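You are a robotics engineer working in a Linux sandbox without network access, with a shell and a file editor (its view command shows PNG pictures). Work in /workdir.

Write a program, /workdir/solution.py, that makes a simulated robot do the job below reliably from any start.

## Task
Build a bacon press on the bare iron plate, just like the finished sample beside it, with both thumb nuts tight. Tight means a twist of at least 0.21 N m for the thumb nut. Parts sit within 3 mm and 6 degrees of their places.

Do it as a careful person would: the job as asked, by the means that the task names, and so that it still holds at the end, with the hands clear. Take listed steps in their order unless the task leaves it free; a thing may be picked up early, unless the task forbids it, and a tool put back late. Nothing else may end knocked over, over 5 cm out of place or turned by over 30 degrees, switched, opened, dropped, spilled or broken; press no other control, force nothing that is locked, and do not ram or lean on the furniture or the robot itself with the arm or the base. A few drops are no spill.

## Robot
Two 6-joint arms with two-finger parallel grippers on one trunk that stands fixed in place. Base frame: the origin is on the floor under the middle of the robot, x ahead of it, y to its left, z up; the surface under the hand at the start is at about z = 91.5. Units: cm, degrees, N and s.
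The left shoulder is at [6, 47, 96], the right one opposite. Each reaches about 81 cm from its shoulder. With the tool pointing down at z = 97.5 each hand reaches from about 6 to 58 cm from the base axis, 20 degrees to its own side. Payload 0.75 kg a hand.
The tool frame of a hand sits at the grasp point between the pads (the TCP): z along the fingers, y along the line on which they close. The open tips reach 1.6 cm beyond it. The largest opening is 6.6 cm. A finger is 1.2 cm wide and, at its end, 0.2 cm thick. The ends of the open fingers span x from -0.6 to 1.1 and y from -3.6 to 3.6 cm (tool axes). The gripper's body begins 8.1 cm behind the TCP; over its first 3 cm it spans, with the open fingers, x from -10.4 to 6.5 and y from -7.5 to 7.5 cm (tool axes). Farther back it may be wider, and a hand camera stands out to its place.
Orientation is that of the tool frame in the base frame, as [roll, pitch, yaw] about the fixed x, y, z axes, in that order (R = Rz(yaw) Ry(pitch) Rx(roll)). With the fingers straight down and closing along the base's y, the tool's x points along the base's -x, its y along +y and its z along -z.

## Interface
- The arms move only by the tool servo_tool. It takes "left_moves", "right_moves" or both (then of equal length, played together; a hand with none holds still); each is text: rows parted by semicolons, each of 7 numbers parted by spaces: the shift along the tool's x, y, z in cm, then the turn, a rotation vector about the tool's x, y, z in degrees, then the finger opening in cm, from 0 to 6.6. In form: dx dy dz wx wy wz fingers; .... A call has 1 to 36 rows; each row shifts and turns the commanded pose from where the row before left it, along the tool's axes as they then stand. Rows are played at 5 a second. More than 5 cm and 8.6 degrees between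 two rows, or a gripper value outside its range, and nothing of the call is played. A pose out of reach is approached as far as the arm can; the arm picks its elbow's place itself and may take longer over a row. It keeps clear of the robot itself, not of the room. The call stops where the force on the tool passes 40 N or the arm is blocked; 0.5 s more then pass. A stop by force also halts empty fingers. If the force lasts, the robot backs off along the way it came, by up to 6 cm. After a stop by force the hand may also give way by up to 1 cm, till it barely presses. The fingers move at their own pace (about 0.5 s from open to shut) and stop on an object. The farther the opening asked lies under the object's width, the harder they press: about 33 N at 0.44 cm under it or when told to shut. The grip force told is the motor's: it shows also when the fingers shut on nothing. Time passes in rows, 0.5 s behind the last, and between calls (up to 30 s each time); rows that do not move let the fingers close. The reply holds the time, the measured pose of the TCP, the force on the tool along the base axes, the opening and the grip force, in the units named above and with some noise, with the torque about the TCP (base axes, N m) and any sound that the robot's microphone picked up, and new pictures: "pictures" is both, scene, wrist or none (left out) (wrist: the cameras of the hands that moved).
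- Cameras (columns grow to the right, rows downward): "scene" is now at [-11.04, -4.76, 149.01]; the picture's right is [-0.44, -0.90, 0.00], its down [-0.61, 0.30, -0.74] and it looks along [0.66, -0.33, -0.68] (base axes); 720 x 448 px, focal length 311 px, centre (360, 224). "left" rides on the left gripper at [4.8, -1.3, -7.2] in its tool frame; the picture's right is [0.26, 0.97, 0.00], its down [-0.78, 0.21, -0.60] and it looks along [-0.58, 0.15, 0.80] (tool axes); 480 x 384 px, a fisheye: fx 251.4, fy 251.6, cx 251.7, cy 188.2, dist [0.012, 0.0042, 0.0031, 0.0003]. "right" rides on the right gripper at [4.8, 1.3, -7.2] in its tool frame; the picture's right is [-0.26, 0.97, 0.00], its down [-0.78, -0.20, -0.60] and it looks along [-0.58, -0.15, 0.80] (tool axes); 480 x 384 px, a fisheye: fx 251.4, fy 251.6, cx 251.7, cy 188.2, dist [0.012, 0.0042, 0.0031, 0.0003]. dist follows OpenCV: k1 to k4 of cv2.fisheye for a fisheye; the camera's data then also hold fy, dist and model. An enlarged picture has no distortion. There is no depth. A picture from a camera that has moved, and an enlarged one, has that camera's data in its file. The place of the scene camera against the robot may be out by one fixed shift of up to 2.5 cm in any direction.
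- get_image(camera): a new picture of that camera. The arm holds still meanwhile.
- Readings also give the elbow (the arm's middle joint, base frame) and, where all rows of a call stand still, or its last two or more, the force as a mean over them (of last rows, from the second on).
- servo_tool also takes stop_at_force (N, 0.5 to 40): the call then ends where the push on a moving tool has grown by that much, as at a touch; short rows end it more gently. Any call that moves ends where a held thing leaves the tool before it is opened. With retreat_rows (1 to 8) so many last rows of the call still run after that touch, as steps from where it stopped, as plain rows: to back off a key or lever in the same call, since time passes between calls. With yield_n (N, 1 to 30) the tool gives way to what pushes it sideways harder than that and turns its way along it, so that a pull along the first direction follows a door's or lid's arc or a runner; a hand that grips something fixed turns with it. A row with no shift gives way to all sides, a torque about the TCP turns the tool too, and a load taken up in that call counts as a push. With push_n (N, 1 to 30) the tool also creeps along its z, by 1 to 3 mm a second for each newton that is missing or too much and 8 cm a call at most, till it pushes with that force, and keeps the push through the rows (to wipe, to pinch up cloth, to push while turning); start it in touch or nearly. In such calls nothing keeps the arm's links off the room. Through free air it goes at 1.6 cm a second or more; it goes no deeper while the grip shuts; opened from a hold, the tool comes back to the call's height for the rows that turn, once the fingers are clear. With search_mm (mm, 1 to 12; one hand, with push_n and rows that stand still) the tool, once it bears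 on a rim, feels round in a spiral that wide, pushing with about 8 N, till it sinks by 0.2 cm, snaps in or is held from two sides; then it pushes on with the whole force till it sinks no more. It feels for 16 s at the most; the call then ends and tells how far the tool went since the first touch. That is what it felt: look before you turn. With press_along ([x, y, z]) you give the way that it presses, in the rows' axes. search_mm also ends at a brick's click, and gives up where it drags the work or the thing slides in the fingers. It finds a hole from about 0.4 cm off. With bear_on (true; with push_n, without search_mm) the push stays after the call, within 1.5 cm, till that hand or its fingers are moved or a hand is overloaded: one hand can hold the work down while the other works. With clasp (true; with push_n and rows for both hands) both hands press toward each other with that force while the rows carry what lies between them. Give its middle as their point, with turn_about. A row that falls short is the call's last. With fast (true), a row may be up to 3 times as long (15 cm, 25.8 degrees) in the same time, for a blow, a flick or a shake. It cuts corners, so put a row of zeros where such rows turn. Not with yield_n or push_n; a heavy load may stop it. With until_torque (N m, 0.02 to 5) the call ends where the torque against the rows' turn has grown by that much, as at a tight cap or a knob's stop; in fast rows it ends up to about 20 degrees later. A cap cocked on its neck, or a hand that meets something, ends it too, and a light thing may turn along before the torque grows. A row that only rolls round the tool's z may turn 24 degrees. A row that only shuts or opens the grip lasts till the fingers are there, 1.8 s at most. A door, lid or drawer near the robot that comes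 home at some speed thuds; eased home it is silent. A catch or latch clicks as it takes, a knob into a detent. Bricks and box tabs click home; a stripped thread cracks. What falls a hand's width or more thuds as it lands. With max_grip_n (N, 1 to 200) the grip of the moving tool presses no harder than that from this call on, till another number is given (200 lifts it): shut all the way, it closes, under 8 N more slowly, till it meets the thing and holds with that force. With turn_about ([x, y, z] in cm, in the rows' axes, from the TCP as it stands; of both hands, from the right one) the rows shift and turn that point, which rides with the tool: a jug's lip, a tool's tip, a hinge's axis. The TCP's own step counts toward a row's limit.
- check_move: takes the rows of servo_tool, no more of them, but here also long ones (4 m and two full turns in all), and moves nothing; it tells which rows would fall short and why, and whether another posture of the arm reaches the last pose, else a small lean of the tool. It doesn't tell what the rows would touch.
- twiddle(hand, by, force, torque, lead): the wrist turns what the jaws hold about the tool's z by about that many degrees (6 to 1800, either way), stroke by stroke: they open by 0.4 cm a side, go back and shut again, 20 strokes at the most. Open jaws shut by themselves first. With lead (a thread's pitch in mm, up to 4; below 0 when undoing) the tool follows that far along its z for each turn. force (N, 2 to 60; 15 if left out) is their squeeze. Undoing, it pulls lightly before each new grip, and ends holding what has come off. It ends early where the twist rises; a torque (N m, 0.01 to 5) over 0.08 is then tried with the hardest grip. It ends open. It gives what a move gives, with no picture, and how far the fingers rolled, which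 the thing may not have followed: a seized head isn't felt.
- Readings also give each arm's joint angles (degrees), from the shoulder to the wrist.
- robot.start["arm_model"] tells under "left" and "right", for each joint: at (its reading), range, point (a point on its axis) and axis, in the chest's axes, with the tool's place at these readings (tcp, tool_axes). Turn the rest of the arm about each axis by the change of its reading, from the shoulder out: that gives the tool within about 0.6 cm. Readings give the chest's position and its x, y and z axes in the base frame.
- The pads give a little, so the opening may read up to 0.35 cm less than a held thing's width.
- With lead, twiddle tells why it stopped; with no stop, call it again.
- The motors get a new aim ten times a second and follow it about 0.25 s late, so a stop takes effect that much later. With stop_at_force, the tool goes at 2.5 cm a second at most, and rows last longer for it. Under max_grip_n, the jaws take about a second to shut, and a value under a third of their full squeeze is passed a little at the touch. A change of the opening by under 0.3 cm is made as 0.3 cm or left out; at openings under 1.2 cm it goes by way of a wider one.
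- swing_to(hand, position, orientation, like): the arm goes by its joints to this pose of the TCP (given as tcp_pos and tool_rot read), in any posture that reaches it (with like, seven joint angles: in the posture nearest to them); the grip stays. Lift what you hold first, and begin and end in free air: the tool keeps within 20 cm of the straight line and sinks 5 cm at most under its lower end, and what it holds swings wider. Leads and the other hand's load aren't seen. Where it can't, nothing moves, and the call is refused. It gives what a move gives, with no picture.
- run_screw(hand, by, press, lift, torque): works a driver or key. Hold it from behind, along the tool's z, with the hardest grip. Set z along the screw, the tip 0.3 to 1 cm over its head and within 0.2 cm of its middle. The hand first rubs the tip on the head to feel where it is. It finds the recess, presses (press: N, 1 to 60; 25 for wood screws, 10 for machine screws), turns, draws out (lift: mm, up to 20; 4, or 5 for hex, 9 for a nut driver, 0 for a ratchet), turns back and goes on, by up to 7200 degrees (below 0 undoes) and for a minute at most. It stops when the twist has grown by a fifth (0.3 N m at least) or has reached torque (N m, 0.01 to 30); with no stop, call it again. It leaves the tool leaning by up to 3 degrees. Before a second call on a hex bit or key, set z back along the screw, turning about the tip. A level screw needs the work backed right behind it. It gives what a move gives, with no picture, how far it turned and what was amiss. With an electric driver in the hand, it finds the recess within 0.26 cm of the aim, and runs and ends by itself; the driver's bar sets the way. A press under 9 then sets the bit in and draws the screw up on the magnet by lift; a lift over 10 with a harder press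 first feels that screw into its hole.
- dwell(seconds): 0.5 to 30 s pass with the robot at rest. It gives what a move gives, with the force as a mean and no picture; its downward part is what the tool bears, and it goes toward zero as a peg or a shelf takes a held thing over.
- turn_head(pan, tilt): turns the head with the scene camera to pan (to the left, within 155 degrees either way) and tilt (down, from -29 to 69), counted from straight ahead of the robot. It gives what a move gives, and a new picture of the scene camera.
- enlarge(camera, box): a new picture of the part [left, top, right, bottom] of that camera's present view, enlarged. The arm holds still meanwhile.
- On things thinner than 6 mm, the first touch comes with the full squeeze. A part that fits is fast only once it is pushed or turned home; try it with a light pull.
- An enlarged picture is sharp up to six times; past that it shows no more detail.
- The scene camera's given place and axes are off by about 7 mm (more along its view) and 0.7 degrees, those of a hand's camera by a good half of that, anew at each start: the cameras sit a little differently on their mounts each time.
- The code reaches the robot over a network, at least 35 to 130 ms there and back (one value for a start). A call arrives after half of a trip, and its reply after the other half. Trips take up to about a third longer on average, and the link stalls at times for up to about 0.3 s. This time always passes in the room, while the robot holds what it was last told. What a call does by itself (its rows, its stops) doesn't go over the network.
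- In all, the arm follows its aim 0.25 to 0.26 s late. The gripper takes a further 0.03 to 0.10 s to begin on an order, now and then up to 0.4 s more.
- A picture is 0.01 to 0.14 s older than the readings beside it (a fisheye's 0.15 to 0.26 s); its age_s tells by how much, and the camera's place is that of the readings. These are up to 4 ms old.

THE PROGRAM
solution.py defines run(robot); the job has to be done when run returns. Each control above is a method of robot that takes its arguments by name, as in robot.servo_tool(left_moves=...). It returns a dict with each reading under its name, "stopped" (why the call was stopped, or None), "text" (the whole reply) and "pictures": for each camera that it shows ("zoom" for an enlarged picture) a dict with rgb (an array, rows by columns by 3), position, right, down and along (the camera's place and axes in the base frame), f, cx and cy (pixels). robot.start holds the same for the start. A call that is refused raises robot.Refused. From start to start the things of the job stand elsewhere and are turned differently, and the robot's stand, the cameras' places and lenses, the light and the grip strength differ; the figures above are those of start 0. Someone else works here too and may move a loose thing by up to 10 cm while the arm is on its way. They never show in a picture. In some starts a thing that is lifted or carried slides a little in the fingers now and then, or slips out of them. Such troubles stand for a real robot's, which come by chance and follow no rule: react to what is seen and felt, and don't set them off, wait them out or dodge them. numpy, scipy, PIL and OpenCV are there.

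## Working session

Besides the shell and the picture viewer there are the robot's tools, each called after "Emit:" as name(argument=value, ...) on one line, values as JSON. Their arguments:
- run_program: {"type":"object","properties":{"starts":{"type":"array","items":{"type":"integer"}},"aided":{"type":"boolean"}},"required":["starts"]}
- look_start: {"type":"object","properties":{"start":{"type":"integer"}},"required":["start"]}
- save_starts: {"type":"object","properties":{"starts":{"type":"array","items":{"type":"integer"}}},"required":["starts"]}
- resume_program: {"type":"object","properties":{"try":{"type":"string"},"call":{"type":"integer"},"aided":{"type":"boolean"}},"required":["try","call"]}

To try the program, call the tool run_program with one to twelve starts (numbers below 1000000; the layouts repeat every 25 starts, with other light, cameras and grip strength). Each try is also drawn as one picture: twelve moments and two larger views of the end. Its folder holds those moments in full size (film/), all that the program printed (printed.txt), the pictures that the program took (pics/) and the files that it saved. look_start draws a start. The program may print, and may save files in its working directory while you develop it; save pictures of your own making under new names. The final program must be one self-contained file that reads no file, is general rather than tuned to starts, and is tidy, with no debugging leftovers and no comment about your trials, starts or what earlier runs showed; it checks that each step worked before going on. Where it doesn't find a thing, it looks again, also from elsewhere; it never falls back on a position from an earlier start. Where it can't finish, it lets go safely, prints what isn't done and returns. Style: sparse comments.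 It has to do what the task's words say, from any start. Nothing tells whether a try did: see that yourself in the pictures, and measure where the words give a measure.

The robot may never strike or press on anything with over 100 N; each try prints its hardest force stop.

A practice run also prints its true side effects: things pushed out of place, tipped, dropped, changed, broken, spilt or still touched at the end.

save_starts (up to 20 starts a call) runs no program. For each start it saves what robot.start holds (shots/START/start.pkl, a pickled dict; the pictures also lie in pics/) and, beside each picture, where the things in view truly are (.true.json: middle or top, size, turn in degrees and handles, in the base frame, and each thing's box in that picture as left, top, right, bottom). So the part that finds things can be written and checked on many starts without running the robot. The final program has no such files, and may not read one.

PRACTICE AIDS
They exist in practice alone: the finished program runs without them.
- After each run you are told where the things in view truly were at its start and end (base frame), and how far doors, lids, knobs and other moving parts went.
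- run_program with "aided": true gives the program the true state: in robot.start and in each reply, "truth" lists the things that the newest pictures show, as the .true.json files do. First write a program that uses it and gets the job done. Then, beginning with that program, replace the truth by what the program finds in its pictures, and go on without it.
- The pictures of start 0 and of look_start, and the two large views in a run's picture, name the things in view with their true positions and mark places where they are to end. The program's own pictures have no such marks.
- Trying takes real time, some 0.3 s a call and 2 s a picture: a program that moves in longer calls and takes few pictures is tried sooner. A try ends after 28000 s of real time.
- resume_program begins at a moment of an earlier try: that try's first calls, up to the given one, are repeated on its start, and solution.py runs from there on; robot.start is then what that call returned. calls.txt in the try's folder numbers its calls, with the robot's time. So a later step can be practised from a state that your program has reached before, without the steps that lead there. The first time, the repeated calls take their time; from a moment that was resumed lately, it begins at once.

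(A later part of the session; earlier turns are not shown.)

```bash
cd /workdir && cat src/a_geom.py src/b_vision.py
```

```text
"""Builds the bacon press with a self-calibrating two-arm robot. Units: cm and radians."""
from collections import namedtuple
from functools import partial
from itertools import groupby, islice

import cv2
import numpy as np
from scipy.spatial.transform import Rotation

DEG = np.pi / 180
TABLE = 91.5
UP = np.array([0.0, 0.0, 1.0])
HALF_TURN = np.diag([-1.0, -1.0, 1.0, 1.0])


class Setback(Exception):
    """A step went wrong and may be tried again."""


class Hopeless(Exception):
    """The job cannot be finished."""


# ---------------------------------------------------------------- geometry

def rot(v):
    return cv2.Rodrigues(np.asarray(v, float))[0]


def unrot(R):
    w = np.array([R[2, 1] - R[1, 2], R[0, 2] - R[2, 0], R[1, 0] - R[0, 1]]) / 2
    s, c = np.linalg.norm(w), (np.trace(R) - 1) / 2
    if c < -0.9:
        return Rotation.from_matrix(R).as_rotvec()
    return w if s < 1e-9 else w * np.arctan2(s, c) / s


def pose(p=(0, 0, 0), R=None):
    T = np.eye(4)
    T[:3, 3] = p
    if R is not None:
        T[:3, :3] = R
    return T


def inv(T):
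    return pose(-T[:3, :3].T @ T[:3, 3], T[:3, :3].T)


def step(twist):
    return pose(twist[:3], rot(twist[3:]))


def between(A, B):
    """The twist, in A's axes, that leads from pose A to pose B."""
    D = inv(A) @ B
    return np.r_[D[:3, 3], unrot(D[:3, :3])]


def apply(T, X):
    return np.asarray(X) @ T[:3, :3].T + T[:3, 3]


def flat(xy, yaw=0.0, z=TABLE):
    return pose((xy[0], xy[1], z), rot(UP * yaw))


def shifted(T, d):
    return pose(T[:3, 3] + d, T[:3, :3])


def yaw_of(T):
    return np.arctan2(T[1, 0], T[0, 0])


def heading(v):
    return np.arctan2(v[1], v[0])


def unit(a):
    return np.array([np.cos(a), np.sin(a)])


def wrap(a, period=2 * np.pi):
    return (a + period / 2) % period - period / 2


def facing(yaw, lean=0.0, tilt=0.0):
    """Tool axes: fingers down, the hand camera looking along yaw, fingers leaning that way and tilted to its left."""
    return rot(UP * yaw) @ rot([tilt, 0, 0]) @ rot([0, -lean, 0]) @ np.diag([-1.0, 1.0, -1.0])


# ---------------------------------------------------------------- shapes

STUD_X, STUD_TOP, SLAB = 4.75, 10.9, 1.2
FINGER_TIP = 1.6


def outline(length, width, r, z, x=0.0):
    """A closed rectangle with rounded corners at height z."""
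    points = [[x + sx * (length / 2 - r) + r * np.cos(a), sy * (width / 2 - r) + r * np.sin(a), z]
              for k, (sx, sy) in enumerate(((1, 1), (-1, 1), (-1, -1), (1, -1)))
              for a in np.linspace(k, k + 1, 7 if r else 1) * np.pi / 2]
    return np.array(points + points[:1])


def ring(r, z, x=0.0):
    a = np.linspace(0, 2 * np.pi, 33)
    return np.c_[x + r * np.cos(a), r * np.sin(a), np.full(len(a), z)]


class Block:
    """An upright box with rounded corners, for clearances and for what hides the view."""

    def __init__(self, length, width, r, height, x=0.0):
        self.core, self.r, self.height, self.x = np.array([length, width]) / 2 - r, r, height, x
        self.solid = np.vstack([outline(length, width, r, z, x) for z in (0, height)])

    def distance(self, X):
        side = np.linalg.norm(np.maximum(np.abs(X[..., :2] - [self.x, 0]) - self.core, 0), axis=-1) - self.r
        above = X[..., 2] - self.height
        return np.hypot(np.maximum(side, 0), np.maximum(above, 0)) + np.minimum(np.maximum(side, above), 0)


class Shape:
    """Convex solids that give silhouettes, and closed lines that show from the side where they run anticlockwise."""

    def __init__(self, size, solids, lines=(), corner=0.0):
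        self.length, self.width, self.height = size
        self.solids, self.lines = [np.vstack(s) for s in solids], list(lines)
        self.round, self.small, self.stack = self.length == self.width, self.length < 4, []
        self.blocks = [Block(self.length, self.width, self.width / 2 if self.round else corner, self.height)]
        half = np.array([self.length, self.width]) / 2
        spread = np.vstack([ring(half[0], 0)[:32:4]] if self.round else
                           [np.linspace([-half[0], y, 0], [half[0], y, 0], 11) for y in (-half[1], 0, half[1])])
        self.foot = np.vstack([spread, np.zeros(3)])


def both_ends(lines, height):
    return lines + [line[::-1] * [1, 1, -1] + height * UP for line in lines]


def bar(width, height, edge=0.0):
    holes = [ring(0.39, height, x) for x in (-STUD_X, STUD_X)]
    if not edge:
        top = outline(13.5, width, 0, height)
        return Shape((13.5, width, height), [[outline(13.5, width, 0, 0), top]], holes + [top])
    layers = []
    for a in np.linspace(0, np.pi / 2, 5):
        cut, drop = edge * (1 - np.cos(a)), edge * (1 - np.sin(a))
        layers += [outline(13.5 - 2 * cut, width - 2 * cut, edge - cut + 0.01, z) for z in (drop, height - drop)]
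    return Shape((13.5, width, height), [layers], both_ends(holes, height))


def sleeve(r, height):
    layers = [ring(r - 0.05, 0), ring(r, 0.05), ring(r, height - 0.05), ring(r - 0.05, height)]
    lines = [ring(0.48, height), ring(0.35, height - 0.12), layers[-1]]
    return Shape((2 * r, 2 * r, height), [layers], both_ends(lines, height))


def thumb_nut():
    underside = [ring(r, z)[::-1] for r, z in ((0.34, 0), (0.77, 0), (1.35, 0.55))]
    return Shape((2.8, 2.8, 1.5), [[ring(1.35, 0.5), ring(1.35, 1.42), ring(1.3, 1.5)]],
                 [ring(0.34, 1.5), ring(1.3, 1.5)] + underside)


def toppled(shape, turn):
    """The shape as it lies after a turn, in degrees, about a level axis."""
    R = rot(np.array(turn) * DEG)
    X = np.vstack(shape.solids + shape.lines) @ R.T
    low, high = X.min(0), X.max(0)
    T = pose(-np.r_[(low + high)[:2] / 2, low[2]], R)
    return Shape((high - low).round(1), [[apply(T, solid)] for solid in shape.solids],
                 [apply(T, line) for line in shape.lines])


def plate(stack=SLAB):
    """The iron plate, with parts stacked on it up to the given height."""
    slab = [outline(17, 9.5, 1.2, 0), outline(17, 9.5, 1.2, SLAB - 0.1), outline(16.8, 9.3, 1.1, SLAB)]
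    studs = [[ring(0.3, stack, x), ring(0.3, STUD_TOP - 0.15, x), ring(0.2, STUD_TOP, x)]
             for x in (-STUD_X, STUD_X) if stack < STUD_TOP - 0.5]
    shape = Shape((17, 9.5, SLAB), [slab] + studs, corner=1.2)
    shape.blocks += [Block(0.6, 0.6, 0.3, STUD_TOP, x) for x in (-STUD_X, STUD_X)]
    shape.stack = [Block(13.5, width, 0, min(stack, top)) for width, top in ((5.2, 2.4), (3.6, 6.1), (2.8, 12))
                   if stack > SLAB]
    shape.blocks += shape.stack
    return shape


SHAPES = {
    'plate': plate(), 'sample': plate(11.2),
    'weight': bar(5.2, 1.2), 'shield': bar(3.6, 1.0), 'grip': bar(2.8, 2.0, 0.5),
    'spacer': sleeve(0.95, 3.4), 'ferrule': sleeve(1.05, 1.6), 'nut': thumb_nut(),
    'tip': Shape((0.6, 0.6, 1.0), [[ring(0.3, 0), ring(0.3, 0.85), ring(0.2, 1.0)]], [ring(0.2, 1.0)]),
}
SHAPES.update({'lying ' + name: toppled(SHAPES[name], (0, -90, 0)) for name in ('spacer', 'ferrule', 'nut')})
SHAPES.update({'lying grip': toppled(SHAPES['grip'], (90, 0, 0)), 'upturned nut': toppled(SHAPES['nut'], (180, 0, 0))})


def finger(sign, opening, z):
    """Corners of a finger's section at depth z of the tool frame: outer and inner front, inner and outer back."""
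    up = FINGER_TIP - z
    front, back = 0.9 + 0.19 * up, -0.13 - 0.36 * up
    inner, outer = sign * (opening / 2 + 0.098 * up), sign * (opening / 2 + 0.1 + 0.45 * up)
    return np.array([[front, outer, z], [front, inner, z], [back, inner, z], [back, outer, z]])


def finger_solid(sign, opening):
    knuckle = [[x, sign * (opening / 2 + 3.5), -5.5] for x in (-2, 3.2)]
    return np.vstack([finger(sign, opening, FINGER_TIP), finger(sign, opening, -5.5), knuckle])


def finger_edges(opening):
    lines = [np.vstack([finger(s, opening, -3)[0], finger(s, opening, FINGER_TIP)[:3], finger(s, opening, -3)[2]])
             for s in (-1, 1)]
    return Shape((opening, 1, 0), [], lines)


def lattice(low, high, gap):
    axes = [np.linspace(a, b, int(np.ceil((b - a) / gap)) + 1) for a, b in zip(low, high)]
    return np.stack(np.meshgrid(*axes, indexing='ij'), -1).reshape(-1, len(axes))


GRIPPER_BODY = np.vstack([lattice((-10.4, -7.5, -8.1), (6.5, 7.5, -8.1), 1.3),
                          lattice((-10.4, -7.5, -11), (6.5, 7.5, -11), 2.5),
                          lattice((4.0, -2, -6.8), (5.8, 2, -6.8), 1.3),
                          lattice((-5, -4, -21), (5, 4, -14), 4)])


# ---------------------------------------------------------------- pictures

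def camera_pose(picture):
    axes = Rotation.from_matrix(np.c_[picture['right'], picture['down'], picture['along']])
    return pose(picture['position'], axes.as_matrix())


class View:
    """A picture, with its lens and the edges in it."""

    def __init__(self, picture):
        self.rgb = picture['rgb']
        self.f, self.centre = picture['f'], np.array([picture['cx'], picture['cy']]) - 0.5
        self.dist = picture.get('dist')
        self.size = np.array(self.rgb.shape[1::-1])
        self.tone = cv2.GaussianBlur(16 * np.sqrt(self.rgb.astype(np.float32) + 8), (0, 0), 0.7)
        self.maps = {}

    def pixels(self, X):
        if self.dist is None:
            return self.centre + self.f * X[..., :2] / np.maximum(X[..., 2:], 0.3)
        r = np.linalg.norm(X[..., :2], axis=-1, keepdims=True) + 1e-9
        a = np.arctan2(r, X[..., 2:])
        return self.centre + self.f * X[..., :2] / r * a * np.polyval(np.r_[self.dist[::-1], 1], a * a)

    def rays(self, U):
        return np.c_[(np.atleast_2d(U) - self.centre) / self.f, np.ones(len(np.atleast_2d(U)))]

    def inside(self, U, margin=3):
        return np.all((U > margin) & (U < self.size - 1 - margin), axis=-1)

    def sample(self, image, U):
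        U = U.astype(np.float32)
        return cv2.remap(image, U[..., 0], U[..., 1], cv2.INTER_LINEAR, borderMode=cv2.BORDER_REPLICATE)

    def edge_maps(self, spread):
        """Edge strength in 8 directions, widened to the given number of pixels."""
        if spread not in self.maps:
            gx, gy = (cv2.Sobel(self.tone, -1, *d, scale=1 / 8) for d in ((1, 0), (0, 1)))
            g = np.sqrt((gx ** 2 + gy ** 2).mean(2))
            sharp = np.maximum(g - 0.7 * cv2.GaussianBlur(g, (0, 0), 3), 0)
            angle = np.arctan2(2 * (gx * gy).sum(2), (gx ** 2 - gy ** 2).sum(2)) / 2
            maps = [sharp / (sharp + 1.5) * np.cos(angle - k * np.pi / 8) ** 8 for k in range(8)]
            maps = [cv2.dilate(m.astype(np.float32), np.ones((spread, spread))) for m in maps]
            self.maps[spread] = np.array([cv2.GaussianBlur(m, (0, 0), 0.3 * spread + 0.3) for m in maps])
        return self.maps[spread]

    def cover(self, solids, grow=3):
        """Mask of what convex solids (in camera axes) hide."""
        mask = np.zeros(self.rgb.shape[:2], np.uint8)
        for X in solids:
            X = X[X[:, 2] > 0.3]
            if len(X) > 2:
                hull = cv2.convexHull(np.clip(self.pixels(X), -2e4, 2e4).astype(np.int32))
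                cv2.fillConvexPoly(mask, hull, 1)
        return cv2.dilate(mask, np.ones((2 * grow + 1,) * 2)) > 0


def silhouette(solid, T):
    X = apply(T, solid)
    d = X.mean(0) / np.linalg.norm(X.mean(0))
    a = np.cross(d, [0, 1, 0])
    plane = np.c_[X @ a, X @ np.cross(d, a)] / np.maximum(X @ d, 0.1)[:, None]
    order = cv2.convexHull((plane * 1000).astype(np.float32), returnPoints=False).ravel()
    return solid[np.r_[order, order[0]]]


def contour(view, shape, T, hidden=None, count=240):
    """Points on the edges that the view should show, with their pixels, normals and motion per twist."""
    lines, eye = [silhouette(s, T) for s in shape.solids], inv(T)[:3, 3]
    lines += [c for c in shape.lines if not shape.solids or np.cross(c[:-1], c[1:]).sum(0) @ (eye - c[0]) > 0]
    A, B = np.vstack([c[:-1] for c in lines]), np.vstack([c[1:] for c in lines])
    ends = [np.clip(view.pixels(apply(T, X)), -view.size, 2 * view.size) for X in (A, B)]
    run = np.r_[0, np.cumsum(np.linalg.norm(ends[1] - ends[0], axis=1) + 1e-9)]
    gap = max(2.0, run[-1] / count)
    at = np.arange(gap / 2, run[-1], gap)
    i = np.searchsorted(run, at) - 1
    along = B[i] - A[i]
    X = A[i] + along * ((at - run[i]) / (run[i + 1] - run[i]))[:, None]
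    U = view.pixels(apply(T, X))
    t = view.pixels(apply(T, X + 0.01 * along)) - U
    N = np.c_[t[:, 1], -t[:, 0]] / (np.linalg.norm(t, axis=1, keepdims=True) + 1e-12)
    ok = view.inside(U) & (apply(T, X)[:, 2] > 1)
    if hidden is not None:
        ok[ok] = ~hidden(apply(T, X[ok]), tuple(U[ok, ::-1].T.astype(int)))
    X, U, N = X[ok], U[ok], N[ok]
    J = np.stack([view.pixels(apply(T @ step(e), X)) - U for e in 1e-4 * np.eye(6)], -1) / 1e-4
    return U, N, J, ok.mean() if len(ok) else 0.0


def root(cov):
    value, vector = np.linalg.eigh(cov)
    return vector * np.sqrt(np.maximum(value, 0))


def rough_match(view, U, N, J, L):
    """Grid search along the three most uncertain ways in which the contour can move."""
    _, size, ways = np.linalg.svd(np.einsum('ni,nij->nj', N, J) @ L / np.sqrt(len(U) / 2), full_matrices=False)
    size, ways = size[:3], ways[:3]
    if size[0] < 1.2:
        return np.zeros(6), 2.0
    spread = 3
    while np.prod(2 * np.ceil(3 * size / spread) + 1) > 15000:
        spread += 2
    axes = [np.arange(-int(3 * s / spread + 0.5), int(3 * s / spread + 0.5) + 1) * spread / max(s, 1e-6) for s in size]
    Z = np.stack(np.meshgrid(*axes), -1).reshape(-1, 3)
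    Z = Z[(Z ** 2).sum(1) < 11]
    some = slice(None, None, max(1, len(U) // 110))
    V = U[some] + np.einsum('nij,kj->kni', J[some] @ L @ ways.T, Z)
    V = np.clip(V + 0.5, 0, view.size - 1).astype(int)
    bins = np.round(np.arctan2(N[some, 1], N[some, 0]) / (np.pi / 8)).astype(int) % 8
    score = view.edge_maps(spread)[bins, V[..., 1], V[..., 0]].mean(1) - 0.004 * (Z ** 2).sum(1)
    return L @ ways.T @ Z[score.argmax()], float(spread)


def edge_peaks(view, U, N, reach):
    """Offsets and strengths of the edges that cross each normal."""
    offsets = np.arange(-reach - 1, reach + 1.1, 0.5)
    line = U[:, None] + offsets[:, None] * N[:, None]
    side = np.c_[-N[:, 1], N[:, 0]][:, None]
    left, middle, right = (view.sample(view.tone, line + k * side) for k in (-1.0, 0.0, 1.0))
    tone = (left + middle + right) / 3
    g = np.sqrt(((tone[:, 2:] - tone[:, :-2]) ** 2).mean(2))
    across = np.sqrt(((right - left)[:, 2:-2] ** 2).mean(2)) / 2
    a, b, c = g[:, :-2], g[:, 1:-1], g[:, 2:]
    peak = (b > a) & (b >= c) & (across < 0.6 * b + 0.3)
    place = offsets[2:-2] + 0.25 * (a - c) / np.minimum(a - 2 * b + c, -1e-6)
    b = np.maximum(b - 0.8, 0)
    return np.where(peak, place, 0), np.where(peak, b / (b + 3), 0)


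class Sighting:
    """A shape fitted to a view: its pose T there, and the evidence as a quadratic (H, g) about T."""

    def __init__(self, view, shape, T0, cov, hidden=None):
        self.T, self.score, self.seen = T0, 0.0, 0.0
        self.H, self.g = np.zeros((6, 6)), np.zeros(6)
        L = root(cov)
        U, N, J, _ = contour(view, shape, T0, hidden)
        if len(U) < 20:
            return
        twist, width = rough_match(view, U, N, J, L)
        for width in (1.5 * width, max(0.6 * width, 1.5), 1.0):
            T = T0 @ step(twist)
            U, N, J, self.seen = contour(view, shape, T, hidden)
            if len(U) < 20:
                return
            place, strength = edge_peaks(view, U, N, np.ceil(2.5 * width))
            A, move, n = np.einsum('ni,nij->nj', N, J), np.zeros(6), np.arange(len(U))
            for w in width * np.array([1.0, 0.85, 0.7, 0.6]):
                fit = strength * np.exp(-0.5 * ((place - (A @ move)[:, None]) / w) ** 2)
                best = fit.argmax(1)
                weight = fit[n, best] * min(1.0, 60 / len(U)) / (0.7 * w) ** 2
                H, g = A.T @ (A * weight[:, None]), A.T @ (weight * place[n, best])
                z = np.linalg.solve(np.eye(6) + L.T @ H @ L, L.T @ (g + H @ twist))
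                move = L @ z - twist
            twist = twist + move
        self.T, self.H, self.g = T0 @ step(twist), H, g - H @ move
        self.score = float((strength * np.exp(-0.5 * (place - (A @ move)[:, None]) ** 2)).max(1).mean())
        self.points = U + N * (A @ move)[:, None], fit[n, best]
```

```bash
cd /workdir && cat src/c_belief.py src/d_arm.py src/e_survey.py
```

```text
# ---------------------------------------------------------------- estimates

def nudged(value, twist):
    return value @ step(twist) if value.ndim == 2 else value + twist


class Belief:
    """Poses and joint offsets, six numbers each, with their common covariance (a Kalman filter)."""

    def __init__(self):
        self.value, self.slot, self.P = {}, {}, np.zeros((0, 0))

    def reset(self, key, value, sigma):
        if key not in self.slot:
            self.slot[key] = len(self.P) + np.arange(6)
            self.P = np.pad(self.P, (0, 6))
        self.P[self.slot[key]] = self.P[:, self.slot[key]] = 0
        self.value[key] = value
        self.loosen(key, sigma)

    def loosen(self, key, sigma):
        self.P[self.slot[key], self.slot[key]] += np.square(sigma)

    def predict(self, model):
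        T, J = model(self.value), np.zeros((6, len(self.P)))
        for key, slot in self.slot.items():
            for i, e in zip(slot, 1e-5 * np.eye(6)):
                J[:, i] = between(T, model({**self.value, key: nudged(self.value[key], e)})) / 1e-5
        return T, J

    def update(self, model, sighting, floor):
        """Takes in a sighting of model(values), trusting it no further than the covariance floor."""
        soften = np.linalg.inv(np.eye(6) + sighting.H @ floor)
        H, g = soften @ sighting.H, soften @ sighting.g
        before, change = self.value, np.zeros(len(self.P))
        for _ in range(2):
            T, J = self.predict(model)
            gain = self.P @ J.T @ np.linalg.inv(np.eye(6) + H @ J @ self.P @ J.T)
            change = gain @ (g - H @ (between(sighting.T, T) - J @ change))
            self.value = {key: nudged(before[key], change[slot]) for key, slot in self.slot.items()}
        self.P = self.P - gain @ H @ J @ self.P
        self.P = (self.P + self.P.T) / 2


def on_top(spread, turn):
    """Doubt about a thing that stands on a level surface."""
    return np.array([spread, spread, 0, 0, 0, turn * DEG])


class Thing:
    """Something whose pose is kept in the belief, relative to what carries it (a hand, the plate or nothing)."""

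    def __init__(self, belief, name):
        self.belief, self.name, self.kind = belief, name, name
        self.known, self.doubtful, self.carrier = False, False, None

    @property
    def shape(self):
        return SHAPES[self.kind]

    @property
    def kinds(self):
        """The ways in which it may be lying."""
        return [kind for kind in SHAPES if kind.endswith(self.name)] if self.doubtful else [self.kind]

    def put(self, T, sigma, carrier=None):
        self.known, self.carrier = True, carrier
        self.belief.reset(self, T, sigma * np.r_[np.ones(5), not self.shape.round])

    def locate(self, values=None):
        values = values or self.belief.value
        return self.carrier.locate(values) @ values[self] if self.carrier else values[self]

    @property
    def xy(self):
        return self.locate()[:2, 3]

    def distance(self, X):
        X = apply(inv(self.locate()), X)
        return np.min([block.distance(X) for block in self.shape.blocks], axis=0)


# ---------------------------------------------------------------- arms

JOINTS = [0, 1, 3, 4, 5, 6]
STICKING = np.array([[-0.12, 0, -0.3, -0.12, -0.35, -0.15], [0.12, 0.15, 0.65, 0.12, 0.15, 0.15]]) * DEG
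SAG = 0.048 * DEG  # what the shoulder needs on top of that to lift the arm, for each cm of reach
SPARED = np.array([0, 0.6, 0, 0.3, 0, 0]) * DEG  # smaller moves of these joints are left to the others
LADEN = np.array([[0, 0, -0.6, 0, 0, 0], [0, -0.15, -0.7, 0, 0, 0]]) * DEG  # more lead for carrying the weight
# Elbow angles, without and with the weight: near full stretch the joints' friction reads as a large force.
STRAIGHTEST, AT_EASE, STRAINED, STRAINED_IN_HASTE = np.array([[38, 43], [51, 67], [34, 56], [44, 78]]) * DEG
LEVERAGE = 95.0  # the tool's reach plus twice the elbow's: beyond this the shoulder is too weak to raise the weight


def about_y(a):
    return np.array([[np.cos(a), 0, np.sin(a)], [0, 1, 0], [-np.sin(a), 0, np.cos(a)]])


def about_z(a):
    return np.array([[np.cos(a), -np.sin(a), 0], [np.sin(a), np.cos(a), 0], [0, 0, 1]])


class Arm:
    """One arm. q is what the motors read, order is what they were told, locate() is where the tool truly is."""

    def __init__(self, robot, side, belief):
        self.robot, self.side, self.belief = robot, side, belief
        start, model = robot.start, robot.start['arm_model'][side]
        points, angles = np.array(model['point']), np.array(model['at']) * DEG
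        self.shoulder = points[1] + start['chest position']
        upper = about_z(-heading(points[5] - points[1])) @ (points[3] - points[1])
        self.bend = np.arctan2(upper[0], upper[2]) - angles[1]
        self.upper, self.fore, self.hand = np.linalg.norm([upper, points[5] - points[3], model['tcp'] - points[5]], axis=1)
        self.ends = (np.array(model['range'])[JOINTS] + [1.5, -1.5]) * DEG
        self.limits = self.ends + np.array([3.5, -3.5]) * DEG
        self.limits[2:5] = [STRAIGHTEST[0], self.limits[2, 1]], [-80 * DEG, 80 * DEG], [20 * DEG, self.limits[4, 1]]
        self.read(start)
        self.order, self.opening = self.q.copy(), min(self.width, 6.6)
        self.learnt = np.zeros((2, 6))
        self.held, self.origin, self.calibrated = None, None, False
        self.home = pose(self.shoulder + [24, 0, 23], facing(0))

        self.lens = View(start['pictures'][side])
        self.mount, self.offsets, self.base = ((side, name) for name in ('mount', 'offsets', 'base'))
        self.told_mount = inv(self.forward(self.q)) @ camera_pose(start['pictures'][side])
        belief.reset(self.mount, self.told_mount, [0.4] * 3 + [0.3 * DEG] * 3)
        belief.reset(self.offsets, np.zeros(6), np.array([1, 1, 1, 2.5, 2.5, 3]) * DEG)
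        belief.reset(self.base, pose(), [0.2, 0.2, 0.3] + [0.05 * DEG] * 3)

    def forward(self, q):
        turn, fore = about_z(q[0]), about_y(q[1] + q[2])
        wrist = self.shoulder + turn @ (self.upper * about_y(q[1] + self.bend)[:, 2] + self.fore * fore[:, 2])
        R = turn @ fore @ about_z(q[3]) @ about_y(q[4]) @ about_z(q[5])
        return pose(wrist + self.hand * R[:, 2], R)

    def backward(self, T):
        w = T[:3, 3] - self.hand * T[:3, 2] - self.shoulder
        d, pitch = np.linalg.norm(w), np.arctan2(np.hypot(w[0], w[1]), w[2])
        above, below = (np.arccos(np.clip((a * a + d * d - b * b) / (2 * a * d), -1, 1))
                        for a, b in ((self.upper, self.fore), (self.fore, self.upper)))
        R = (about_z(heading(w)) @ about_y(pitch + below)).T @ T[:3, :3]
        return np.array([heading(w), pitch - above - self.bend, above + below + self.bend,
                         heading(R[:, 2]), np.arccos(np.clip(R[2, 2], -1, 1)), np.arctan2(R[2, 1], -R[2, 0])])

    def locate(self, values=None, q=None):
        values = values or self.belief.value
        return values[self.base] @ self.forward((self.q if q is None else q) + values[self.offsets])

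    def camera(self, values=None):
        return self.locate(values) @ (values or self.belief.value)[self.mount]

    def joints_for(self, T):
        return wrap(self.backward(inv(self.belief.value[self.base]) @ T) - self.belief.value[self.offsets])

    def reaches(self, T, spare=0.0, laden=False):
        q, spare = self.joints_for(T), spare * DEG * np.array([0, 0, 1, 1, 1, 2])
        within = np.all((q > self.limits[:, 0] + spare) & (q < self.limits[:, 1] - spare))
        return bool(within) and not (laden and q[2] < STRAIGHTEST[1])

    def radius(self, xy):
        return np.linalg.norm(np.asarray(xy)[..., :2] - self.shoulder[:2], axis=-1)

    def outward(self, xy):
        return heading(np.asarray(xy)[:2] - self.shoulder[:2])

    @property
    def laden(self):
        return bool(self.held) and self.held.kind == 'weight'

    @property
    def holds(self):
        return bool(self.held) and self.width > self.held.shape.width - 0.5

    def leverage(self, T):
        q = self.joints_for(T)
        return (T[:2, 3] - self.shoulder[:2]) @ unit(q[0]) + 2 * self.upper * np.sin(q[1] + self.bend)

    def raised(self, T, level, laden=False):
        """The pose lifted to a level over the table, and drawn in or straightened so that elbow and wrist are at ease."""
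        rise, load = max(0.0, TABLE + level - T[2, 3]), int(laden or self.laden)
        elbow = np.clip(self.joints_for(T)[2] + 1.5 * DEG * rise, STRAIGHTEST[load], AT_EASE[load])
        inward = -np.r_[unit(self.outward(T[:3, 3] - self.hand * T[:3, 2])), 0]
        T = shifted(T, UP * rise)
        for _ in range(300):
            q = self.joints_for(T)
            if q[4] > self.limits[4, 1]:
                T = pose(T[:3, 3], rot(np.cross(UP, inward) * DEG) @ T[:3, :3])
            elif q[2] < elbow - 1e-6 and self.radius(T[:3, 3]) > 20:
                T = shifted(T, 0.25 * inward)
            else:
                break
        return T

    def read(self, reply):
        R = Rotation.from_euler('xyz', reply[self.side + '_tool_rot'], degrees=True).as_matrix()
        self.q = self.backward(pose(reply[self.side + '_tcp_pos'], R))
        self.width = reply[self.side + '_gripper_width']
        self.twist = -float(np.dot(reply[self.side + '_ft_torque'], R[:, 2]))

    def picture(self, box=None):
        if box is None:
            picture = self.robot.get_image(camera=self.side)['pictures'][self.side]
        else:
            picture = self.robot.enlarge(camera=self.side, box=[int(v) for v in box])['pictures']['zoom']
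        self.q = self.backward(camera_pose(picture) @ inv(self.told_mount))
        return picture

    def rows_between(self, a, b):
        twist = between(self.forward(a), self.forward(b))
        rolls_only = np.allclose(a[:5], b[:5])
        if np.linalg.norm(twist[:3]) < 4.95 and np.linalg.norm(twist[3:]) < (23.9 if rolls_only else 8.5) * DEG:
            return [np.r_[twist[:3], twist[3:] / DEG, self.opening]]
        return self.rows_between(a, (a + b) / 2) + self.rows_between((a + b) / 2, b)

    def play(self, orders, **options):
        """Sends joint orders as rows. Returns why the arm stopped early, if it did."""
        orders, before = [np.clip(order, *self.ends.T) for order in orders], self.q
        rows = [row for a, b in zip([self.order] + orders, orders) for row in self.rows_between(a, b)]
        for i in range(0, len(rows), 36):
            text = ';'.join(' '.join('%.4f' % v for v in row) for row in rows[i:i + 36])
            reply = self.robot.servo_tool(**{self.side + '_moves': text}, **options)
            self.read(reply)
            stopped = reply['stopped'] or 'out of reach' in reply['text'] and 'out of reach'
            if stopped:
                break
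        stopped = stopped or np.abs(self.q - orders[-1]).max() > 9 * DEG and 'far from its aim'
        self.order = self.q if stopped else orders[-1]
        posture = np.abs(self.q - before)[:5].max()
        self.belief.loosen(self.offsets, np.full(6, 0.1 * DEG) * np.sqrt(posture))
        return stopped

    def band(self, q):
        """How far ahead each joint must be ordered to move down (first row) or up (second row)."""
        band = STICKING + self.learnt + LADEN * self.laden
        band[0, 1] -= SAG * (1.3 if self.laden else 1) * self.radius(self.forward(q)[:3, 3])
        return band

    def in_turns(self, path, least):
        """Where the elbow is straighter than least, it takes turns with the shoulder instead of working against it.

        The joint that waits is first eased the same way as the other, so that their frictions cancel in the reading."""
        def strained(ends):
            return np.prod((ends[1] - ends[0])[1:3]) < 0 and min(ends[0][2], ends[1][2]) < least

        for hard, run in groupby(zip([self.q] + path, path), strained):
            run = list(run)
            if not hard:
                yield from (q for _, q in run)
                continue
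            a, b = run[0][0], run[-1][1]
            middle = (a + b) / 2
            R, wrist = self.forward(middle)[:3, :3], pose((0, 0, -self.hand))
            middle[1:3] = np.minimum(a, b)[1:3] - 1.5 * DEG
            corner = self.backward(pose((self.forward(middle) @ wrist)[:3, 3], R) @ inv(wrist))
            for start, end in ((a, corner), (corner, b)):
                start = np.where(np.arange(6) == 1 + np.abs(end - start)[1:3].argmin(), end, start)
                yield from (start + (end - start) * np.sin(t) ** 2 for t in np.linspace(0, np.pi / 2, len(run) + 3)[1:])
                yield end

    def follow(self, path, learn=True, press=False, quick=False):
        """Goes through joint positions, ordering each joint as far ahead as its friction needs."""
        lead, way, run = self.order - self.q, np.zeros(6, int), np.zeros(6)
        orders, last = [], self.q
        for q in self.in_turns(path, (STRAINED_IN_HASTE if quick else STRAINED)[int(self.laden)]):
            moves = np.abs(q - last) > 0.03 * DEG
            turn = np.where(moves, np.sign(q - last), way).astype(int)
            run = np.where(turn == way, run, 0) + np.where(moves, np.abs(q - last), 0)
            way, last = turn, np.where(moves, q, last)
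            lead = np.where(way == 0, lead, self.band(q)[(way + 1) // 2, range(6)])
            if press:
                lead[1] = max(lead[1], self.band(q)[:, 1].mean())
            orders.append(q + lead)
        stopped = self.play(orders + orders[-1:])
        if stopped:
            raise Setback('the %s arm stopped (%s)' % (self.side, stopped))
        if learn:
            miss = np.clip(path[-1] - self.q, -1.5 * DEG, 1.5 * DEG) * (way != 0)
            self.learnt += 0.5 * miss * np.where(np.array([way < 0, way > 0]), 1, 0.7 * (run > 1.5 * DEG))
            middle, spread = self.learnt.mean(0), np.diff(self.learnt, axis=0) / 2
            self.learnt = middle + np.array([[-1], [1]]) * np.clip(spread, *np.outer([-0.1, 0.3], [1, 3, 2, 1, 1, 1]) * DEG)

    def pace(self, a, b, stride):
        """Joint positions on the way from a to b, about a stride of the tool apart."""
        poses = [self.forward(a + (b - a) * t) for t in np.linspace(0, 1, 7)]
        steps = np.array([between(A, B) for A, B in zip(poses, poses[1:])])
        count = 6 * max(np.linalg.norm(steps[:, :3], axis=1).max() / stride,
                        np.linalg.norm(steps[:, 3:], axis=1).max() / (7.5 * DEG))
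        return list(np.linspace(a, b, int(np.ceil(count - 0.02)) + 1)[1:])

    def slide(self, T, stride=1.5, **options):
        """Moves the tool in a straight line."""
        A = self.locate()
        twist = between(A, T)
        count = int(max(1, np.ceil(np.linalg.norm(twist[:3]) / stride), np.ceil(np.linalg.norm(twist[3:]) / (6 * DEG))))
        poses = [A @ step(twist * t) for t in np.linspace(0, 1, count + 1)[1:]]
        if not self.reaches(T, -3):
            raise Setback('a move is out of the %s arm\'s reach' % self.side)
        self.follow([self.joints_for(P) for P in poses], **options)

    def lift(self, rise, stride=1.5):
        """Goes straight up, or up and inward where the arm is too short for that."""
        T = shifted(self.locate(), rise * UP)
        if self.reaches(T, -3, self.laden):
            self.slide(T, stride)
        else:
            self.follow(self.pace(self.q, self.joints_for(self.raised(self.locate(), T[2, 3] - TABLE)), stride), quick=True)

    def inch(self, T, point):
        """A short, exact move. Returns by how much the given point of the tool misses its place."""
        q = self.joints_for(T)
        spared = np.abs(q - self.q) < SPARED
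        at = pose(point)
        J = np.stack([between(T @ at, self.locate(q=q + e) @ at) for e in 1e-4 * np.eye(6)], 1) / 1e-4
        J = J / np.array([0.02, 0.02, 0.04, 0.5 * DEG, 0.5 * DEG, 0.15 * DEG])[:, None]
        q[~spared] += np.linalg.lstsq(J[:, ~spared], J[:, spared] @ (q - self.q)[spared], rcond=None)[0]
        q[spared] = self.q[spared]
        self.follow(self.pace(self.q, q, 0.4) or [q])
        return apply(self.locate(), point) - apply(T, point)

    def settle(self, T, point, across, along=0.25):
        """Inches up to T. Returns how far too high the point stays, as when the hand stands on something."""
        learnt = self.learnt.copy()
        for _ in range(4):
            miss = self.inch(T, point)
            if np.hypot(*miss[:2]) < across and abs(miss[2]) < along:
                break
        if miss[2] > along:
            self.learnt = learnt
            self.relax()
        return miss[2]

    def roll(self, angle, stride, **options):
        """Turns the last joint alone. Returns why it stopped early, if it did."""
        count = int(np.ceil(abs(angle - self.order[5]) / stride))
        return self.play([np.r_[self.order[:5], a] for a in np.linspace(self.order[5], angle, count + 1)[1:]], **options)

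    def relax(self):
        """Takes the strain off the joints, so that the arm stays put when it lets go."""
        order = self.q + self.band(self.q).mean(0)
        self.play([order, order])

    def grip(self, opening):
        self.opening = opening
        self.play([self.order])


# ---------------------------------------------------------------- the view from the head

WORK_LOW, WORK_HIGH = np.array([24.0, -68.0]), np.array([69.0, 38.0])
# Brightness against the table top, and the log ratios of red to green and of green to blue.
COLOURS = {'plate': (0.17, 0.05, 0.06), 'sample': (0.17, 0.05, 0.06), 'weight': (0.35, 0.02, 0.01),
           'shield': (0.41, 0.47, 0.36), 'grip': (0.33, 0.25, 0.23), 'spacer': (0.7, 0.0, 0.0),
           'ferrule': (0.5, 0.2, 0.62), 'nut': (0.46, 0.21, 0.66), 'table': (0.95, 0.0, 0.0)}


def bearings(kind):
    """The yaws at which a small part has to be tried."""
    return [0.0] if SHAPES[kind].round else np.arange(0, 360 if kind == 'lying nut' else 180, 30) * DEG


def stitched(tiles, f, low, high):
    """One picture, with the table top equally bright all over, from enlarged parts of one view."""
    size = np.ceil((high - low) * f).astype(int)
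    rays = low + (lattice((0, 0), size - 1, 1).reshape(*size, 2).swapaxes(0, 1) + 0.5) / f
    total, weights = np.zeros((*size[::-1], 3), np.float32), np.full((*size[::-1], 1), 1e-6, np.float32)
    for tile in tiles:
        view = View(tile)
        U = view.centre + view.f * rays
        rgb = view.sample(view.rgb, U).astype(np.float32)
        weight = np.clip(np.minimum(U, view.size - 1 - U).min(-1, keepdims=True), 0, 30).astype(np.float32)
        shared = (weight[..., 0] > 0) & (weights[..., 0] > 1)
        gain = (total / weights)[shared].sum() / rgb[shared].sum() if shared.any() else 1.0
        total += gain * rgb * weight
        weights += weight
    rgb = total / weights
    grey = rgb.min(2)
    white = np.median(rgb[grey > 0.8 * np.percentile(grey, 90)], axis=0)
    return {'rgb': rgb * (200 / white), 'f': f, 'cx': -low[0] * f, 'cy': -low[1] * f}


class Overview(View):
    """The stitched picture of the work area, and the search for things in it."""

    def __init__(self, picture, camera):
        super().__init__(picture)
        self.camera = camera
        logs = np.log((cv2.GaussianBlur(self.rgb, (0, 0), 1.0) + 2) / 200)
        self.colour = np.dstack([np.log(np.exp(logs).mean(2)), -np.diff(logs, axis=2)])
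        self.bare = cv2.morphologyEx((self.likeness('table') > 0.3).astype(np.uint8), cv2.MORPH_OPEN, np.ones((5, 5)))
        _, labels, stats, _ = cv2.connectedComponentsWithStats(self.bare)
        top = (labels == 1 + stats[1:, cv2.CC_STAT_AREA].argmax()).astype(np.uint8)
        self.table = cv2.fillConvexPoly(np.zeros_like(top), cv2.convexHull(cv2.findNonZero(top)), 1)
        self.unclaimed = self.table > 0

    def likeness(self, kind):
        if kind not in self.maps:
            bright, red, blue = COLOURS[kind.split()[-1]]
            off = (self.colour - [np.log(bright), red, blue]) / [0.27, 0.07 + 0.1 * red, 0.07 + 0.15 * blue]
            self.maps[kind] = np.exp(-0.5 * (off ** 2).sum(2)).astype(np.float32)
        return self.maps[kind]

    def at(self, image, X):
        U = self.pixels(apply(inv(self.camera()), X))
        return self.sample(image, U.reshape(len(X), -1, 2)).reshape(U.shape[:-1]) * self.inside(U, 0)

    def on_table(self, X):
        """Whether points lie on the top; the table's front face looks the same, hence the second test."""
        return (self.at(self.table, X) > 0) & (self.at(self.table, X - 3.5 * UP) > 0)

    def solids(self, blocks, T):
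        return [apply(inv(self.camera()) @ T, block.solid) for block in blocks]

    def claim(self, shape, T):
        self.unclaimed &= ~self.cover(self.solids(shape.blocks, T), 2)

    def fit(self, kind, shape, T, sigma):
        """The sighting of a shape near the pose T, with its place in the room and its merit."""
        hidden = self.cover(self.solids(shape.stack, T)) | ~self.unclaimed & (self.table > 0)
        found = Sighting(self, shape, inv(self.camera()) @ T, np.diag(sigma ** 2), lambda X, pixels: hidden[pixels])
        found.kind, found.place = kind, self.camera() @ found.T
        face = self.cover([apply(found.T, shape.solids[0])], 0) & ~hidden
        colour = self.likeness(kind)[face].mean() if face.any() else 0.0
        found.merit = found.score * min(1.0, colour / 0.35, found.seen / 0.45)
        return found

    def find_long(self, kind, shape):
        """The best sighting of a bar or a plate: a patch of its colour first, then its edges."""
        cell = 1 / 3
        grid = lattice(WORK_LOW, WORK_HIGH, cell)
        grid = np.c_[grid, np.full(len(grid), TABLE + 0.7 * shape.height)].reshape(len(np.unique(grid[:, 0])), -1, 3)
        patch = self.at(self.likeness(kind) * self.unclaimed, grid).astype(np.float32)
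        near = lattice((-12, -12), (12, 12), cell).reshape(73, 73, 2)
        yaws, answers = np.arange(0, 180, 7.5) * DEG, []
        for yaw in yaws:
            beyond = (np.abs(near @ about_z(yaw)[:2, :2]) - [shape.length / 2, shape.width / 2]).max(2)
            inner, band = beyond < 0, (beyond > 0.8) & (beyond < 2)
            answers.append(cv2.filter2D(patch, -1, inner / inner.sum() - 0.7 * band / band.sum(),
                                        borderType=cv2.BORDER_CONSTANT))
        answers, fits = np.array(answers), []
        for _ in range(1 if kind == 'plate' else 2):
            k, i, j = np.unravel_index(answers.argmax(), answers.shape)
            fits.append(self.fit(kind, shape, flat(grid[i, j], yaws[k]), on_top(1.0, 5)))
            answers[:, np.linalg.norm(grid - grid[i, j], axis=2) < 5] = -1
        return max(fits, key=lambda fit: fit.merit)

    def specks(self):
        """Rays to small things that nothing known accounts for."""
        grey = np.float32(self.tone.min(2))
        gx, gy = (cv2.Sobel(grey, -1, *d, scale=1 / 8) * self.unclaimed for d in ((1, 0), (0, 1)))
        size = np.sqrt(gx ** 2 + gy ** 2) + 4
        xx, xy, yy = (cv2.GaussianBlur(a * b / size ** 2, (0, 0), 10) for a, b in ((gx, gx), (gx, gy), (gy, gy)))
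        corner = (xx + yy) / 2 - np.hypot((xx - yy) / 2, xy)
        v, u = np.nonzero((corner == cv2.dilate(corner, np.ones((15, 15)))) & (corner > 0.006) & self.unclaimed)
        order = np.argsort(-corner[v, u])[:25]
        return self.rays(np.c_[u, v][order]) @ self.camera()[:3, :3].T

    def find_small(self, kinds):
        """Sightings of small parts, the best first and none on top of another."""
        fits, eye = [], self.camera()[:3, 3]
        for ray in self.specks():
            for kind in kinds:
                shape = SHAPES[kind]
                xy = (eye + ray * (TABLE + 0.7 * shape.height - eye[2]) / ray[2])[:2]
                if np.all((xy > WORK_LOW - 6) & (xy < WORK_HIGH + 3)):
                    doubt = on_top(0.8, 0 if shape.round else 12)
                    fits += [self.fit(kind, shape, flat(xy, yaw), doubt) for yaw in bearings(kind)]
        best = []
        for fit in sorted(fits, key=lambda fit: -fit.merit):
            if fit.merit > 0.42 and all(np.linalg.norm((fit.place - other.place)[:2, 3]) > 1.8 for other in best):
                best.append(fit)
        return best
```

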